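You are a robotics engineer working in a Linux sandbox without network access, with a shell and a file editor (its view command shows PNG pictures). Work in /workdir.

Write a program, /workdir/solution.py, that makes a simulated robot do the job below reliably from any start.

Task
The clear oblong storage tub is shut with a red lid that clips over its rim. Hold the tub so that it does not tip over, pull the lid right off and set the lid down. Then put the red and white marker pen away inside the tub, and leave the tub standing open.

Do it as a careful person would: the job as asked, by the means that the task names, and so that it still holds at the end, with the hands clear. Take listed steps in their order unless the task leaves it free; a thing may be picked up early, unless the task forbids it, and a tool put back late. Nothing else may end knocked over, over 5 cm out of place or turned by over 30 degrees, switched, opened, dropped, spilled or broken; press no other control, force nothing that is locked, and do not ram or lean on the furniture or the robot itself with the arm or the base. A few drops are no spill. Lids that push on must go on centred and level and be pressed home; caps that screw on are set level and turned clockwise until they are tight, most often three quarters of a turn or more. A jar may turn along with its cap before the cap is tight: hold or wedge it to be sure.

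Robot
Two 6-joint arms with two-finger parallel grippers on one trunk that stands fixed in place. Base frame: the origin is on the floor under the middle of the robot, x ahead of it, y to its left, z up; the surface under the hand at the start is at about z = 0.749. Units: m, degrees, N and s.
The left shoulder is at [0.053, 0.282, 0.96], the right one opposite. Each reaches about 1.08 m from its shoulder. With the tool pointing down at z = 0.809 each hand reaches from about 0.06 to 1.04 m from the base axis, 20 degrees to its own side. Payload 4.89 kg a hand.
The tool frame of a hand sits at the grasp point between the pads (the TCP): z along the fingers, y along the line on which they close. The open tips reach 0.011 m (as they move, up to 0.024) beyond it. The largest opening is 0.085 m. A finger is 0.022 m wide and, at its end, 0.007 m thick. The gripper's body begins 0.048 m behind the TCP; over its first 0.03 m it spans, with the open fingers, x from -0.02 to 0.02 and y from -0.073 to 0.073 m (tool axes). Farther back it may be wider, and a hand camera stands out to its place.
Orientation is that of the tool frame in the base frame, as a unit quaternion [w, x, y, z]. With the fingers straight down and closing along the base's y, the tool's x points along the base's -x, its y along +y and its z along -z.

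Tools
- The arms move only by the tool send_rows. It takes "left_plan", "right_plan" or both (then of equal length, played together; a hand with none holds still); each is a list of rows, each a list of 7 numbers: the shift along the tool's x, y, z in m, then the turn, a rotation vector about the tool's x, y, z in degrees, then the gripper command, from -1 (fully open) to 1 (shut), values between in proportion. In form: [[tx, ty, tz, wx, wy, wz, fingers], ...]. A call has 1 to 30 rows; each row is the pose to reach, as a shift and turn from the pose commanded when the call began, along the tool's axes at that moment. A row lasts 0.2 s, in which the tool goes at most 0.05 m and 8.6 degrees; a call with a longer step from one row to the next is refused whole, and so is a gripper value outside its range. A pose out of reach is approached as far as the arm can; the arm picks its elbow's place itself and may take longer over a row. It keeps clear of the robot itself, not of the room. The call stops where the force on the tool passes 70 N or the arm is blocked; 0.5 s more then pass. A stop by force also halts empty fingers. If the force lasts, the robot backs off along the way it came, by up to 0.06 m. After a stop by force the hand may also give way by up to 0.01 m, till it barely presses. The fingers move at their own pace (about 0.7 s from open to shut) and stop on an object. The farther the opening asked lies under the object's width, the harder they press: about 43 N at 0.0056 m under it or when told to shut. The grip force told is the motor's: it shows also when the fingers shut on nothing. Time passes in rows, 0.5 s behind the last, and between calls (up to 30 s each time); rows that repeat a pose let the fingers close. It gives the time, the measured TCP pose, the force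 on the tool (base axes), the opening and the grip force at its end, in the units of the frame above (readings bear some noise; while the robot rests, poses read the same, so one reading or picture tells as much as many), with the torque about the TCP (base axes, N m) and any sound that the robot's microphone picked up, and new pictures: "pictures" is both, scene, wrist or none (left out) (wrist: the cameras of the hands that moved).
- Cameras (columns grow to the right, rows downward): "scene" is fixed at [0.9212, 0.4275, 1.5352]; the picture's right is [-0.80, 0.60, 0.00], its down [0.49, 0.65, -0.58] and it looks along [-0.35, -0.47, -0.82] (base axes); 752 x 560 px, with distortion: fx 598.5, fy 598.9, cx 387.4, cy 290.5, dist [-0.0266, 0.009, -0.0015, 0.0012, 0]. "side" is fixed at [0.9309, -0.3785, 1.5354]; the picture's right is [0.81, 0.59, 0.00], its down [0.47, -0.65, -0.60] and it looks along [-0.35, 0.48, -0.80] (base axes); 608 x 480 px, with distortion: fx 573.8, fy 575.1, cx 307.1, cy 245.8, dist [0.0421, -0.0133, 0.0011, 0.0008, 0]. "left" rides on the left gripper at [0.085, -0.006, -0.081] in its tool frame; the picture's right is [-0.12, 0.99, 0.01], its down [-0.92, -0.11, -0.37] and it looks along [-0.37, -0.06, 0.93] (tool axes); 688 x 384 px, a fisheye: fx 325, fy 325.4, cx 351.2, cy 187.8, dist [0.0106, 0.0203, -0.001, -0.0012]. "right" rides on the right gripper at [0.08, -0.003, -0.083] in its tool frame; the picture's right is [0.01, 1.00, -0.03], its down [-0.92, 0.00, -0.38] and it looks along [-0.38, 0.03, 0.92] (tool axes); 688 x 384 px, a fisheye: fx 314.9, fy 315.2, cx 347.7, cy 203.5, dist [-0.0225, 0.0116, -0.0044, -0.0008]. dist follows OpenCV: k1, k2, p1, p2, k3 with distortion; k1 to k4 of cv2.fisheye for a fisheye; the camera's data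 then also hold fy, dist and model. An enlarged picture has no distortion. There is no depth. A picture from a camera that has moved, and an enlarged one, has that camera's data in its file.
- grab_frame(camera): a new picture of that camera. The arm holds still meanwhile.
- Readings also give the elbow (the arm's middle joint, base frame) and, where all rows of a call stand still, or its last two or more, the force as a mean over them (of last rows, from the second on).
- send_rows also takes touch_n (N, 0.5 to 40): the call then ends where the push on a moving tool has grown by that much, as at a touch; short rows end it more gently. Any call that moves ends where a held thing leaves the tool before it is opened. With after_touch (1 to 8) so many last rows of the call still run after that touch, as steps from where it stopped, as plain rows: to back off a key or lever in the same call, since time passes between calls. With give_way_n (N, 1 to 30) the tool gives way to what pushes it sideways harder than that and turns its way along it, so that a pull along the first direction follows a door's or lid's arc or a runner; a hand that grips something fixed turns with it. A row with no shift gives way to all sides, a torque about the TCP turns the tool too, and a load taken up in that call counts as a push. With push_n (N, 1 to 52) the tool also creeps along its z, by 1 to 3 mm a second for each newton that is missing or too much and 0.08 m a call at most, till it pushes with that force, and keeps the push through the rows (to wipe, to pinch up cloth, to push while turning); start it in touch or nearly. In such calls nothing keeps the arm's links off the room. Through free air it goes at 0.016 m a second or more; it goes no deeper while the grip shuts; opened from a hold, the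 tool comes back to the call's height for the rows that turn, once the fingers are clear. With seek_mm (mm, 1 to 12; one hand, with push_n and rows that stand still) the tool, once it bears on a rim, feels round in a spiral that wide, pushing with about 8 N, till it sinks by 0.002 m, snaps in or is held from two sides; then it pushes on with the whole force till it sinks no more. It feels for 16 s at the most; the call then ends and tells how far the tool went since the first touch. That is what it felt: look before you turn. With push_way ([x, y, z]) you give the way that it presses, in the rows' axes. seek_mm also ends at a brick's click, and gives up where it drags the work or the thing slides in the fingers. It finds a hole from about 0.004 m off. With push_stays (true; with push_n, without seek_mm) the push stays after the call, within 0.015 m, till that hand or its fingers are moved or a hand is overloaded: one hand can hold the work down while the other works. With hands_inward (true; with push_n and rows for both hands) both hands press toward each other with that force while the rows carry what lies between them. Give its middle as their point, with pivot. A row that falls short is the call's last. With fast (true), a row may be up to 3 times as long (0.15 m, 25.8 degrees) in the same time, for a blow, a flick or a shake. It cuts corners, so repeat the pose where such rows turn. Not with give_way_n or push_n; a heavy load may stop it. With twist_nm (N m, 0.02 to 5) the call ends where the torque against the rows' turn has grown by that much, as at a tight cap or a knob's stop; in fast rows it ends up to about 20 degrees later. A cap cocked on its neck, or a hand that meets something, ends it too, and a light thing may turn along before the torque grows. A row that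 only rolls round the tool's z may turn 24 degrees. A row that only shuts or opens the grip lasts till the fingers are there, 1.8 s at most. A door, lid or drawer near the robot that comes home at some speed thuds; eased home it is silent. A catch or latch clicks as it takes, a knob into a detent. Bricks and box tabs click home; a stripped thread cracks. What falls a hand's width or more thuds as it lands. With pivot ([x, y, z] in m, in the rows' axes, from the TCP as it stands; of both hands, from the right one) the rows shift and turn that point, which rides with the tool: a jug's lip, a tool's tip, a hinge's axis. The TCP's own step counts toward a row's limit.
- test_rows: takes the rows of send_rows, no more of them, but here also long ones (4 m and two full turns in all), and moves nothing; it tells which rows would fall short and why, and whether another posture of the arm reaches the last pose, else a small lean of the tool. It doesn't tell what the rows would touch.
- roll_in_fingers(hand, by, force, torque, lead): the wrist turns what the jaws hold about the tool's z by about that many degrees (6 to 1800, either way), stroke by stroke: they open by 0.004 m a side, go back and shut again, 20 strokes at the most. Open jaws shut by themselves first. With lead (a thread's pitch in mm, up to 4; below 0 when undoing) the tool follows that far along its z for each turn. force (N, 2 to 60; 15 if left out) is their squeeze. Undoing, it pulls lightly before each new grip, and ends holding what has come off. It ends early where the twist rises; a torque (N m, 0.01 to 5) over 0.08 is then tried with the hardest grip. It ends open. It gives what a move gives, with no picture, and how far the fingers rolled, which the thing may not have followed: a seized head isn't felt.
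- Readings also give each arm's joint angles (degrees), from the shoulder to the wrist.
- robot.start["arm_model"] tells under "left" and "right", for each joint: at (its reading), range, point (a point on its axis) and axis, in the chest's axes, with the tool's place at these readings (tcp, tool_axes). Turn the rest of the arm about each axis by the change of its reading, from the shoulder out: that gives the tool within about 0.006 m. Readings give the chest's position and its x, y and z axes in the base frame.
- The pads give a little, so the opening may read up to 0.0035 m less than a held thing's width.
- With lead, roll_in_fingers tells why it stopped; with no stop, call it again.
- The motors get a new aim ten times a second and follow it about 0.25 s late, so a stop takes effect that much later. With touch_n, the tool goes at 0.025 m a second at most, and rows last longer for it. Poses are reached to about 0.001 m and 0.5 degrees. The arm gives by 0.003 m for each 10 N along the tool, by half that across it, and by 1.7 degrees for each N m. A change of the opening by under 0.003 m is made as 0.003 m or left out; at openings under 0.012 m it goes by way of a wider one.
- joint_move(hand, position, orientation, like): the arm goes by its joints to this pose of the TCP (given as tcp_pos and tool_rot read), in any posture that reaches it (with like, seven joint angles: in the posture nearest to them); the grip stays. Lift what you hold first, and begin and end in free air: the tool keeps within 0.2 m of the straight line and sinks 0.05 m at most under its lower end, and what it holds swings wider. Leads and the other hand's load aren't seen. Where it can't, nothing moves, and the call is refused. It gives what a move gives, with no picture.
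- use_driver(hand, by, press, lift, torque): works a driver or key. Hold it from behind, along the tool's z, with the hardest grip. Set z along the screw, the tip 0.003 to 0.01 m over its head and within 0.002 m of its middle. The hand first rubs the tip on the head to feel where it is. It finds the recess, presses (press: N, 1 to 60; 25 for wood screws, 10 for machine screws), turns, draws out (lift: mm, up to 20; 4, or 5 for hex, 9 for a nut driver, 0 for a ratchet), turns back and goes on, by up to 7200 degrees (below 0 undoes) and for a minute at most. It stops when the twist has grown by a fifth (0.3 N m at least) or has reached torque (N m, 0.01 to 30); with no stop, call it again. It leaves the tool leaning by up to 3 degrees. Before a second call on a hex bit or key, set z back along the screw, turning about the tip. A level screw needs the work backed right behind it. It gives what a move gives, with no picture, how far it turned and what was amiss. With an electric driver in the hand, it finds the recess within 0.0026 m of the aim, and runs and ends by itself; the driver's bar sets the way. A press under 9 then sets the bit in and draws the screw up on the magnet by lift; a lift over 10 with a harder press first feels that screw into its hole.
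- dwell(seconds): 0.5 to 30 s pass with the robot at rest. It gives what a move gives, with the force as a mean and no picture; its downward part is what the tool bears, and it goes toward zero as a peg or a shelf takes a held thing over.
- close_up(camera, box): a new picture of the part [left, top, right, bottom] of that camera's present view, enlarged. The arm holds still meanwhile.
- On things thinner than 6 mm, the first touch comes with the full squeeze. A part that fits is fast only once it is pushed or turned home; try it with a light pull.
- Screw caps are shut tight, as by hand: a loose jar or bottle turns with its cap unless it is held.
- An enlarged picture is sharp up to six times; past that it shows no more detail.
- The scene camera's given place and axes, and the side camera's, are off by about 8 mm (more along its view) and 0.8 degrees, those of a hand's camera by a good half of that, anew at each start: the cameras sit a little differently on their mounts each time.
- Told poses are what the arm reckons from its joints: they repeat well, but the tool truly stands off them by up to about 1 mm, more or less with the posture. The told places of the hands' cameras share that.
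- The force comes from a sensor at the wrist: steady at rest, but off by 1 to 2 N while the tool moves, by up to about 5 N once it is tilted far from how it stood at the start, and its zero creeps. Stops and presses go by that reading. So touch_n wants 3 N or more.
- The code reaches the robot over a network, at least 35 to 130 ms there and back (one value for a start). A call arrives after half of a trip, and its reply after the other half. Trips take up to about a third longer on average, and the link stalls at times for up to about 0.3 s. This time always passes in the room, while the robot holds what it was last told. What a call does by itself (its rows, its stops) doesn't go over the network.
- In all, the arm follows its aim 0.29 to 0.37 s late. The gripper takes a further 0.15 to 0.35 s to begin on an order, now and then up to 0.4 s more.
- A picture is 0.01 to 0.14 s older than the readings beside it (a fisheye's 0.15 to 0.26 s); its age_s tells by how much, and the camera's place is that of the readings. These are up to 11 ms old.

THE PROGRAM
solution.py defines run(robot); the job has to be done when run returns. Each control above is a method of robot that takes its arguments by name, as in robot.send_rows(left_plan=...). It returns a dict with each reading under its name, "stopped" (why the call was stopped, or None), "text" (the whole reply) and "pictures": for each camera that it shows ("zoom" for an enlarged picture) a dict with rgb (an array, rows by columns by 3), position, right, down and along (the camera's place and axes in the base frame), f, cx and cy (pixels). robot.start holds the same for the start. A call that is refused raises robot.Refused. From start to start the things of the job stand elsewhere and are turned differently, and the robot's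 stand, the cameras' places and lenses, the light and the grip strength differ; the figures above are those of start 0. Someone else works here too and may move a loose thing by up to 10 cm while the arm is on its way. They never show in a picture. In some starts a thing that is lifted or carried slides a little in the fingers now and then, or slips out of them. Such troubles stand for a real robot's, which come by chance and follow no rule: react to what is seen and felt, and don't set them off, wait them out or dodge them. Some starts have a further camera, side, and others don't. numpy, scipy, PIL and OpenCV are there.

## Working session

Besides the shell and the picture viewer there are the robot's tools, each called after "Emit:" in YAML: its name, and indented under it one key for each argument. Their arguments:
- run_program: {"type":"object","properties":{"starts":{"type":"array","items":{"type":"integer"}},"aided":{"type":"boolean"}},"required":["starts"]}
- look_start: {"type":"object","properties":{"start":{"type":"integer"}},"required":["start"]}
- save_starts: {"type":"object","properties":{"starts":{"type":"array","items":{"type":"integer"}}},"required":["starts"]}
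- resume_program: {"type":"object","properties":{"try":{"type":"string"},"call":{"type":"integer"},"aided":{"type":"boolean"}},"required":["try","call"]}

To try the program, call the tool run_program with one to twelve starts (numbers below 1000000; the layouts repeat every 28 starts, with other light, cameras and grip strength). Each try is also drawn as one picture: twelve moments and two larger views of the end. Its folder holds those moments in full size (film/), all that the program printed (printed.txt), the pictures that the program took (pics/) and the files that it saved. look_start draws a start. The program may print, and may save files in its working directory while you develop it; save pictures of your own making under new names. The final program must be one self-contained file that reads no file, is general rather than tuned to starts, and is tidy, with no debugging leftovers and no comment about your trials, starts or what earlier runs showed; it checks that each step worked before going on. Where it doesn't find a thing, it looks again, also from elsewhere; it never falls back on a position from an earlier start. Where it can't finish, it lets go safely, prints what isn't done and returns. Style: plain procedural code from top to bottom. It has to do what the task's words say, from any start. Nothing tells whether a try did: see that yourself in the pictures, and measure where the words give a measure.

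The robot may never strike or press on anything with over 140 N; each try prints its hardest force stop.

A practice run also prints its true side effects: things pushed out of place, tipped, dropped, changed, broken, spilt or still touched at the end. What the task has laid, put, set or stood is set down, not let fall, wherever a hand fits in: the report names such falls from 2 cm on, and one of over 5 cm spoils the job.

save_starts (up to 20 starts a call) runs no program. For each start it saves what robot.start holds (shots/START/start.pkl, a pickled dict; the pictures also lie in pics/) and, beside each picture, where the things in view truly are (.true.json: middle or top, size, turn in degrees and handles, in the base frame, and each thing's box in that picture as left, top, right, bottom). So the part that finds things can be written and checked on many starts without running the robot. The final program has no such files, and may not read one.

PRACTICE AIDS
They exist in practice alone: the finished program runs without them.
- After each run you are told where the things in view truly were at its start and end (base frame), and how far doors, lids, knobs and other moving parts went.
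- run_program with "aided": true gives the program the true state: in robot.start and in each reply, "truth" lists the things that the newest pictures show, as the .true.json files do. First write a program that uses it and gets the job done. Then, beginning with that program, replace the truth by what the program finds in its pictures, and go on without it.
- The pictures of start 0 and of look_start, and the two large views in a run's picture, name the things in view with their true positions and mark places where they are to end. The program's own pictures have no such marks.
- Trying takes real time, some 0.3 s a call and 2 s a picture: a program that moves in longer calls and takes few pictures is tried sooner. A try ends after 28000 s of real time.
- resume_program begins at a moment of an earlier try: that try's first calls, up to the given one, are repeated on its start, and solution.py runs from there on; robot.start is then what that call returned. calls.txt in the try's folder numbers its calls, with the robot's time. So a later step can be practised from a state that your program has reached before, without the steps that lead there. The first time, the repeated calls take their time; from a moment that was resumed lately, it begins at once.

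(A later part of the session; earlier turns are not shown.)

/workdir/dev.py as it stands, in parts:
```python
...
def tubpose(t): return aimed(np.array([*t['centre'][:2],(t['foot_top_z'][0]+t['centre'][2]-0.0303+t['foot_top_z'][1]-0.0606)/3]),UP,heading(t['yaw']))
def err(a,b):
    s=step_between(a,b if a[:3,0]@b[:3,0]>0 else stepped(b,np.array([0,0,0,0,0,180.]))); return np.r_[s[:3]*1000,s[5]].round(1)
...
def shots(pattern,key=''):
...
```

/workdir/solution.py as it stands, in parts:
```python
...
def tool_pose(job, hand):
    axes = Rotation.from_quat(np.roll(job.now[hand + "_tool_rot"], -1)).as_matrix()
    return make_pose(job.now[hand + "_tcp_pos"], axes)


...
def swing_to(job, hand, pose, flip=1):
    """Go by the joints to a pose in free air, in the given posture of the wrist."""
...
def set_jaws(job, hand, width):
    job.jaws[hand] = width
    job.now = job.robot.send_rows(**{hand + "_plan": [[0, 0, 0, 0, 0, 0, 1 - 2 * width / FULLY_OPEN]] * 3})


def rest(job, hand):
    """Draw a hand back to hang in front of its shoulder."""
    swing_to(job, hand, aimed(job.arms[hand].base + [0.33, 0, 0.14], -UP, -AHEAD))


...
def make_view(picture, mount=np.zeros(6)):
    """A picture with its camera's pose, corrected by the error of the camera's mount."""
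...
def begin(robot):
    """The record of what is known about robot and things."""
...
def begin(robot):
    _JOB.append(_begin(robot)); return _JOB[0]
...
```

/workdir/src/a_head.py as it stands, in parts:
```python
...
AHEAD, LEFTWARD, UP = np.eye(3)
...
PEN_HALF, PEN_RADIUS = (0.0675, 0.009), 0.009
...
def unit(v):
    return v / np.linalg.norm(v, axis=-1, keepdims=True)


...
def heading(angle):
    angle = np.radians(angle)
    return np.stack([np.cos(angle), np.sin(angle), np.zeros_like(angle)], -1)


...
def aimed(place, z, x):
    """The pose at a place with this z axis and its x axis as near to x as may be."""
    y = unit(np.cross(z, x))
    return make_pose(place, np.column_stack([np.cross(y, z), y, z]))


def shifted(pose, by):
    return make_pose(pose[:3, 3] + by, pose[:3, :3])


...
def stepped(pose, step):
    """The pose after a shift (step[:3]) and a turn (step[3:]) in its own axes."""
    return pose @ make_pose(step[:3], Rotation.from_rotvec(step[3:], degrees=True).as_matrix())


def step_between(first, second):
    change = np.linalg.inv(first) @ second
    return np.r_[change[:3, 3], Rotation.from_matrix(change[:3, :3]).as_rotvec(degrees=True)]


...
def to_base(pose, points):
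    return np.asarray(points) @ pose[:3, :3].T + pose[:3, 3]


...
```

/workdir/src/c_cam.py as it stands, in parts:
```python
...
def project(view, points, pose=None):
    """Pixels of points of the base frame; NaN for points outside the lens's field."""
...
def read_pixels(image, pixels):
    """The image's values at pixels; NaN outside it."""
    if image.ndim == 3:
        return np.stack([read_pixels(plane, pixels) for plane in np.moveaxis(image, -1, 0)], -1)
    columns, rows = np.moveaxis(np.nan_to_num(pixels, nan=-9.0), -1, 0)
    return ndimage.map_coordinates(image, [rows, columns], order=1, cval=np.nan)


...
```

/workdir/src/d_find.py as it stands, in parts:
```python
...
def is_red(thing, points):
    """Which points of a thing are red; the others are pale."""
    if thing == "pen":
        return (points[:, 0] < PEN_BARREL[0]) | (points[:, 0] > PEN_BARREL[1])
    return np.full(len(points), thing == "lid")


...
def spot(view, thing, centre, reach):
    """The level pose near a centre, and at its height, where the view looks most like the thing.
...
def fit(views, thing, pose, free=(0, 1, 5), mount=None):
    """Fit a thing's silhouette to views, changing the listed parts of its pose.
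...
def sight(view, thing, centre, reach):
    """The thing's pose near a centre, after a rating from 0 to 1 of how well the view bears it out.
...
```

View /workdir/m0.png

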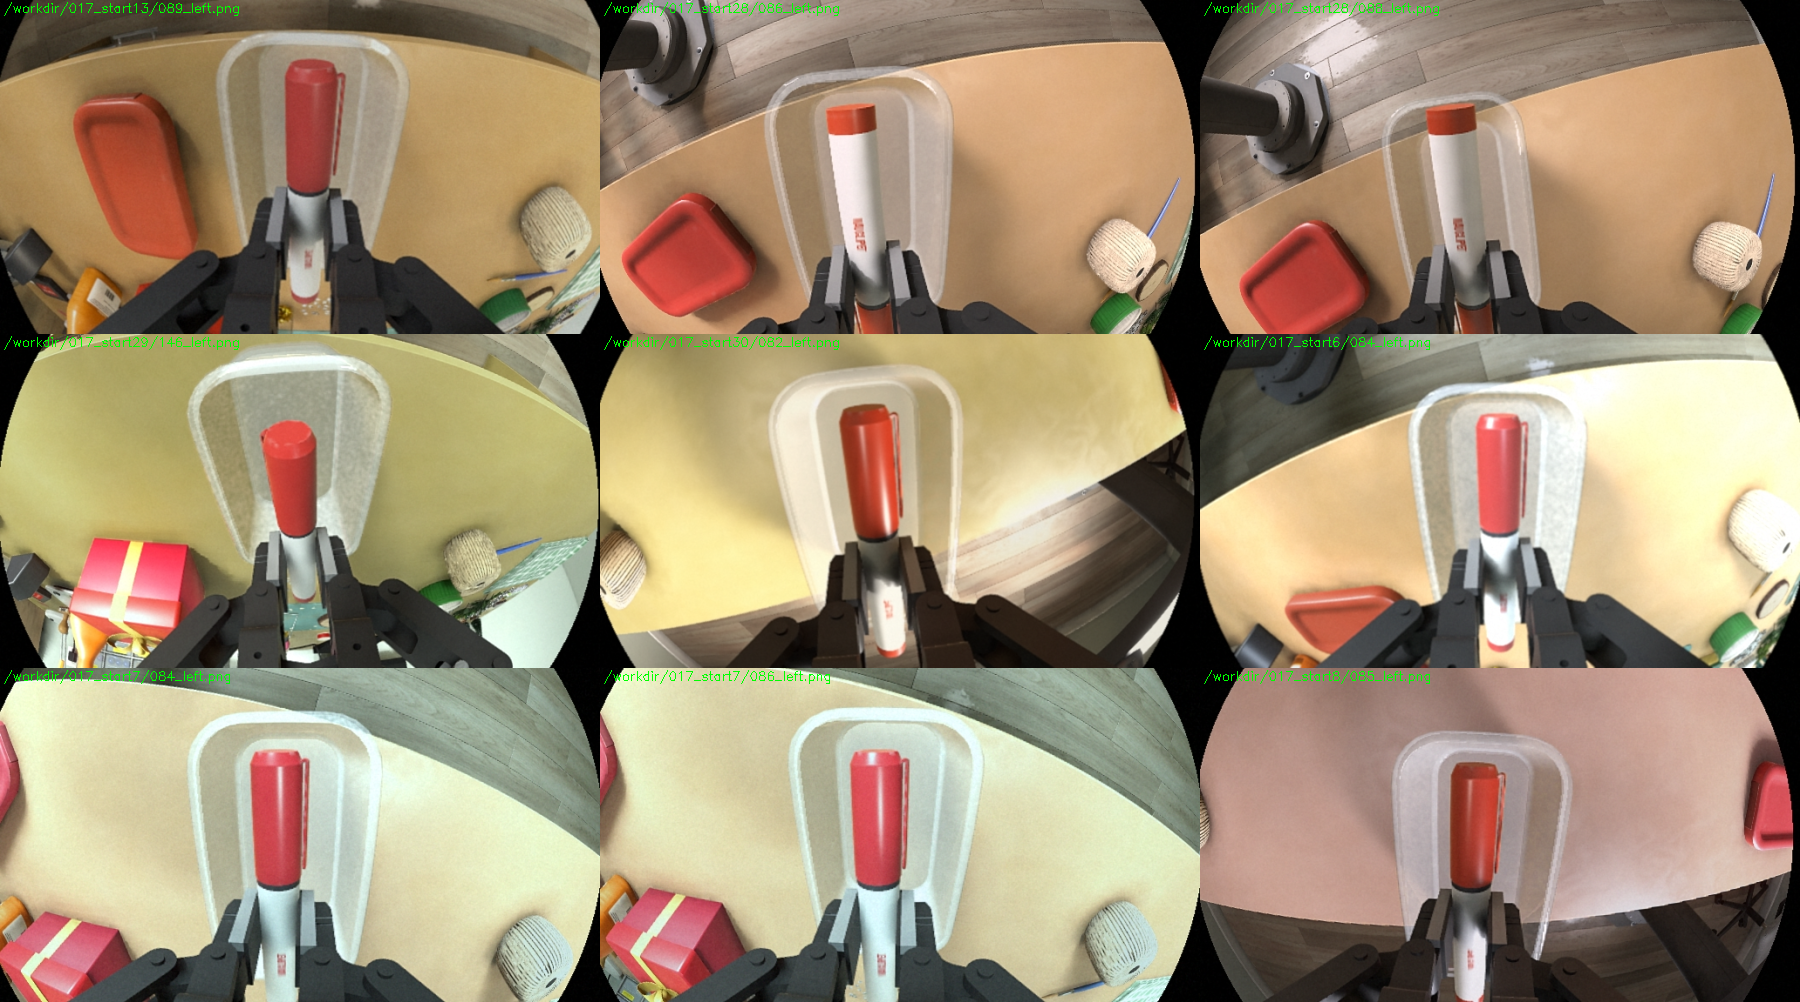

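```bash
cd /workdir && cat > t2.py <<'E'
from dev import *
def slid(view, pen):
    ridge = np.outer(np.linspace(-0.12, 0.12, 241), AHEAD) + PEN_RADIUS * UP
    red = np.nan_to_num(np.sign(read_pixels(view.red, project(view, to_base(pen, ridge))) - 0.08))
    pattern = is_red("pen", ridge) & (np.abs(ridge[:, 0]) < PEN_HALF[0])
    return shifted(pen, ridge[np.correlate(red, pattern, "same").argmax(), 0] * pen[:3, 0])
for key in('aim_pen/take_view','pen_lies_still'):
  for s in shots('01[67]*',key):
    if 'marker pen' not in s.T: continue
    t=s.T['marker pen']; tool=s.tools['left']
    c=np.array(t['centre']); al=tool[:3,0]*np.sign(tool[:3,0]@heading(t['yaw']))
    if '29' in s.name or 'still' in key: al=heading(t['yaw'])
    true=aimed(c,unit(np.cross(al,np.cross(UP,al))),al)
    out=[round(step_between(true,slid(s.view,shifted(true,d*al)))[0]*1e3) for d in(0,-0.03,0.03)]
    if 'aim' in key:
        tub=tubpose(s.T['trimmings tub']); r,p=sight(s.view,'tub',tub[:3,3],0.12); p2,_,sh=fit([s.view],'tub',tub)
        far=[round(fit([s.view],'tub',stepped(tub,np.array([*d,0,0,0,0])))[2],2) for d in((0.03,0),(-0.03,0),(0,0.03),(0.05,0.05))]
        print(s.name,out,'%.2f %.2f'%(r,spot(s.view,'tub',tub[:3,3],0.12)[0]),None if p is None else err(tub,p),'%.2f'%sh,err(tub,p2),far)
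    else:
        p,_,sh=fit([s.view],'pen',slid(s.view,true)); print(s.name[9:],out[0],round(step_between(true,p)[0]*1e3),'%.2f'%sh,end='; ')
E
python t2.py
```

```text
016_start1/70 [1, 1, 1] 0.54 0.72 [-0.5  0.5  0.  -0.3] 0.74 [-0.5  0.5  0.  -0.3] [np.float64(0.48), np.float64(0.53), np.float64(0.14), np.float64(0.14)]
016_start4/65 [1, 1, 1] 0.58 0.73 [ 0.1 -0.8  0.   0.4] 0.79 [ 0.1 -0.8  0.   0.4] [np.float64(0.56), np.float64(0.54), np.float64(0.21), np.float64(0.15)]
016_start9/68 [0, 0, 0] 0.61 0.74 [ 0.1 -0.3  0.   0. ] 0.82 [ 0.1 -0.3  0.   0. ] [np.float64(0.56), np.float64(0.59), np.float64(0.28), np.float64(0.28)]
017_start11/79 [3, 3, 3] 0.54 0.72 [-0.7 -1.5  0.   0.3] 0.74 [-0.7 -1.5  0.   0.3] [np.float64(0.51), np.float64(0.51), np.float64(0.17), np.float64(0.21)]
017_start12/81 [2, 2, 2] 0.56 0.71 [-0.   0.6  0.   0.2] 0.79 [-0.   0.6  0.   0.2] [np.float64(0.53), np.float64(0.52), np.float64(0.22), np.float64(0.24)]
017_start13/67 [1, 1, 1] 0.58 0.74 [ 0.9 -1.1  0.  -0.1] 0.78 [ 0.9 -1.1  0.  -0.1] [np.float64(0.41), np.float64(0.66), np.float64(0.22), np.float64(0.21)]
017_start13/69 [1, 1, 1] 0.53 0.72 [ 0.3 -0.8  0.  -0.1] 0.74 [ 0.3 -0.8  0.  -0.1] [np.float64(0.46), np.float64(0.63), np.float64(0.28), np.float64(0.17)]
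017_start28/67 [-2, -2, -2] 0.49 0.62 [-0.6 -0.4  0.   0.3] 0.79 [-0.6 -0.4  0.   0.3] [np.float64(0.58), np.float64(0.5), np.float64(0.33), np.float64(0.21)]
017_start28/69 [-1, -1, -1] 0.36 0.63 [-20.8  -0.2   0.    0.4] 0.80 [-0.4 -0.   0.   0.3] [np.float64(0.66), np.float64(0.5), np.float64(0.32), np.float64(0.28)]
017_start29/118 [-1, -1, -1] 0.49 0.80 [ 0.3 -0.4  0.   0.8] 0.61 [ 0.3 -0.4  0.   0.8] [np.float64(0.39), np.float64(0.54), np.float64(0.22), np.float64(0.17)]
017_start30/64 [1, 1, 1] 0.30 0.87 [  -7.2 -115.3    0.   -75.2] 0.77 [ 0.2 -1.1  0.   0. ] [np.float64(0.59), np.float64(0.51), np.float64(0.25), np.float64(0.23)]
017_start6/65 [1, 1, 1] 0.51 0.72 [ 0.9 -0.9  0.   0.5] 0.71 [ 0.9 -0.9  0.   0.5] [np.float64(0.48), np.float64(0.54), np.float64(0.13), np.float64(0.12)]
017_start7/66 [0, 0, 0] 0.49 0.67 [-0.2 -2.2  0.  -0.6] 0.73 [-0.2 -2.2  0.  -0.6] [np.float64(0.5), np.float64(0.59), np.float64(0.24), np.float64(0.24)]
017_start7/68 [0, 0, 0] 0.37 0.75 [-0.1 -2.3  0.  -0.5] 0.50 [-0.1 -2.3  0.  -0.5] [np.float64(0.26), np.float64(0.35), np.float64(0.22), np.float64(0.28)]
017_start8/67 [1, 1, 1] 0.52 0.77 [0.7 0.7 0.  0.6] 0.68 [0.7 0.7 0.  0.6] [np.float64(0.45), np.float64(0.43), np.float64(0.16), np.float64(0.2)]
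1/64 1 1 0.78; 1/66 1 1 0.76; 4/59 1 0 0.81; 4/61 2 1 0.84; 9/62 0 0 0.92; 9/64 1 1 0.94; 10/67 0 0 0.82; 10/69 0 0 0.69; 11/58 0 0 0.73; 11/73 1 0 0.86; 11/75 2 2 0.77; 12/60 120 120 0.12; 12/75 0 0 0.88; 12/77 1 0 0.88; 13/61 -1 -1 0.96; 13/63 0 -1 0.93; 28/61 -1 1 0.85; 28/63 -2 1 0.90; 29/59 0 0 0.85; 29/74 0 -1 0.85; 29/76 0 0 0.95; 29/93 -1 -2 0.92; 29/95 -1 0 0.86; 29/112 -1 1 0.85; 29/114 -2 1 0.80; 30/58 1 0 0.83; 30/60 2 1 0.85; 6/59 2 3 0.82; 6/61 3 2 0.77; 7/60 0 0 0.93; 7/62 0 0 0.86; 8/61 0 0 0.87; 8/63 0 1 0.88; 
```

```bash
cd /workdir && cat src/[a-y]_*.py > solution.py && cat >> solution.py <<'E'
def run(robot):
    job=begin(robot); rest(job,'right')
    cam=robot.start['pictures']['side']; c=np.array(cam['position']); p=np.array([0.6,0.0,1.0]); ray=unit(p-c)
    z=unit(np.cross(ray,np.cross(-UP,ray)))
    pose=aimed(p,z,ray)
    swing_to(job,'left',pose)
    ims=[]
    for w in(0.04,0.028,0.0167):
        set_jaws(job,'left',w); robot.dwell(seconds=0.6)
        v=make_view(cam); px=project(v,to_base(pose,[0,0,-0.04]))
        r=robot.close_up(camera='side',box=[int(px[0]-90),int(px[1]-72),int(px[0]+90),int(px[1]+72)])
        v=make_view(r['pictures']['zoom']); t=tool_pose(job,'left')
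        ys,zs=np.arange(-0.08,0.08,0.0003),np.arange(-0.12,0.04,0.0003); Y,Z=np.meshgrid(ys,zs)
        im=np.uint8(np.clip(np.nan_to_num(read_pixels(v.colour,project(v,to_base(t,np.stack([0*Y,Y,Z],-1)))))*1.6,0,255))[:,:,::-1].copy()
        for k in range(17):
            q=int(k*0.01/0.0003); im[min(q,533),::6]=(0,255,0) if k!=12 else (0,0,255); im[::6,min(q,533)]=(0,255,0) if k!=8 else (0,0,255)
        ims.append(im)
    cv2.imwrite('hand.png',np.hstack(ims))
E
```

```text
(no output)
```

Emit:
run_program:
  starts: [9]
  aided: true

```text
start 9: the program crashed; ended at 11 s after 7 calls; force stops 0; side effects: none; picture: runs/018_start9/film.png
truly, at the start (base frame, m): trimmings tub middle [0.572, 0.601, 0.771], turned -3.0 degrees; marker pen middle [0.584, 0.317, 0.75], turned -7.0 degrees; lid middle [0.572, 0.601, 0.8], turned -3.0 degrees; hand vacuum power button middle [0.729, -0.086, 0.893], slid to -0.0 (shut 0.0, open 0.002); small spray bottle trigger middle [0.73, 0.269, 0.921], turned to -0.0 degrees (shut 0.0, open 20.0); hand vacuum middle [0.709, -0.009, 0.817], turned -76.0 degrees; small spray bottle middle [0.755, 0.252, 0.853], turned -33.0 degrees
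truly, at the end (base frame, m): trimmings tub middle [0.572, 0.601, 0.771], turned -3.0 degrees; marker pen middle [0.584, 0.317, 0.75], turned -7.0 degrees; hand vacuum power button middle [0.729, -0.086, 0.893], slid to -0.0 (shut 0.0, open 0.002); hand vacuum middle [0.709, -0.009, 0.817], turned -76.0 degrees; small spray bottle trigger middle [0.73, 0.269, 0.921], turned to -0.0 degrees (shut 0.0, open 20.0); small spray bottle middle [0.755, 0.252, 0.853], turned -33.0 degrees; packing card middle [0.872, -0.152, 0.741], turned -96.0 degrees; ink pad lid middle [0.927, -0.047, 0.756], turned to -0.0 degrees (shut 0.0, open 178.0); ink pad middle [0.929, -0.048, 0.748], turned -112.0 degrees
truly, parts that move: hand vacuum power button slides from 0 (shut) to 2 (open) mm: -0 at the start, -0 to -0 on the way, -0 at the end; small spray bottle trigger turns from 0 (shut) to 20 (open) degrees: -0 at the start, -0 to -0 on the way, -0 at the end; ink pad lid turns from 0 (shut) to 178 (open) degrees: -0 at the start, -0 to -0 on the way, -0 at the end
Traceback (most recent call last):
  File "solution.py", line 1016, in run
    r=robot.close_up(camera='side',box=[int(px[0]-90),int(px[1]-72),int(px[0]+90),int(px[1]+72)])
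Refused: -35 is not a number from 0 to 608
```

```bash
cd /workdir && sed -i "s/p=np.array(\[0.6,0.0,1.0\]); ray/p=c+0.62*np.array(cam['along']); ray/; s/pose=aimed(p,z,ray)/pose=aimed(p,z,-ray)/" solution.py
```

```text
(no output)
```

Emit:
run_program:
  starts: [9]
  aided: true

```text
start 9: the program ran to its end; ended at 17 s after 13 calls; force stops 0; side effects: none; picture: runs/019_start9/film.png
truly, at the start (base frame, m): trimmings tub middle [0.572, 0.601, 0.771], turned -3.0 degrees; marker pen middle [0.584, 0.317, 0.75], turned -7.0 degrees; lid middle [0.572, 0.601, 0.8], turned -3.0 degrees; hand vacuum power button middle [0.729, -0.086, 0.893], slid to -0.0 (shut 0.0, open 0.002); small spray bottle trigger middle [0.73, 0.269, 0.921], turned to -0.0 degrees (shut 0.0, open 20.0); hand vacuum middle [0.709, -0.009, 0.817], turned -76.0 degrees; small spray bottle middle [0.755, 0.252, 0.853], turned -33.0 degrees
truly, at the end (base frame, m): trimmings tub middle [0.572, 0.601, 0.771], turned -3.0 degrees; marker pen middle [0.584, 0.317, 0.75], turned -7.0 degrees; small spray bottle trigger middle [0.73, 0.269, 0.921], turned to -0.0 degrees (shut 0.0, open 20.0); lid middle [0.572, 0.601, 0.8], turned -3.0 degrees; box lid middle [0.827, 0.355, 0.832], turned -129.0 degrees; small spray bottle middle [0.755, 0.252, 0.853], turned -33.0 degrees; gold sequin jar cap middle [0.848, 0.56, 0.814], turned -141.0 degrees; gift box middle [0.827, 0.355, 0.786], turned -129.0 degrees; gold sequin jar middle [0.848, 0.56, 0.779], turned -141.0 degrees; light green pom-pom middle [0.916, 0.452, 0.753], turned -108.0 degrees
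truly, parts that move: hand vacuum power button slides from 0 (shut) to 2 (open) mm: -0 at the start, -0 to -0 on the way, -0 at the end; small spray bottle trigger turns from 0 (shut) to 20 (open) degrees: -0 at the start, -0 to -0 on the way, -0 at the end
```

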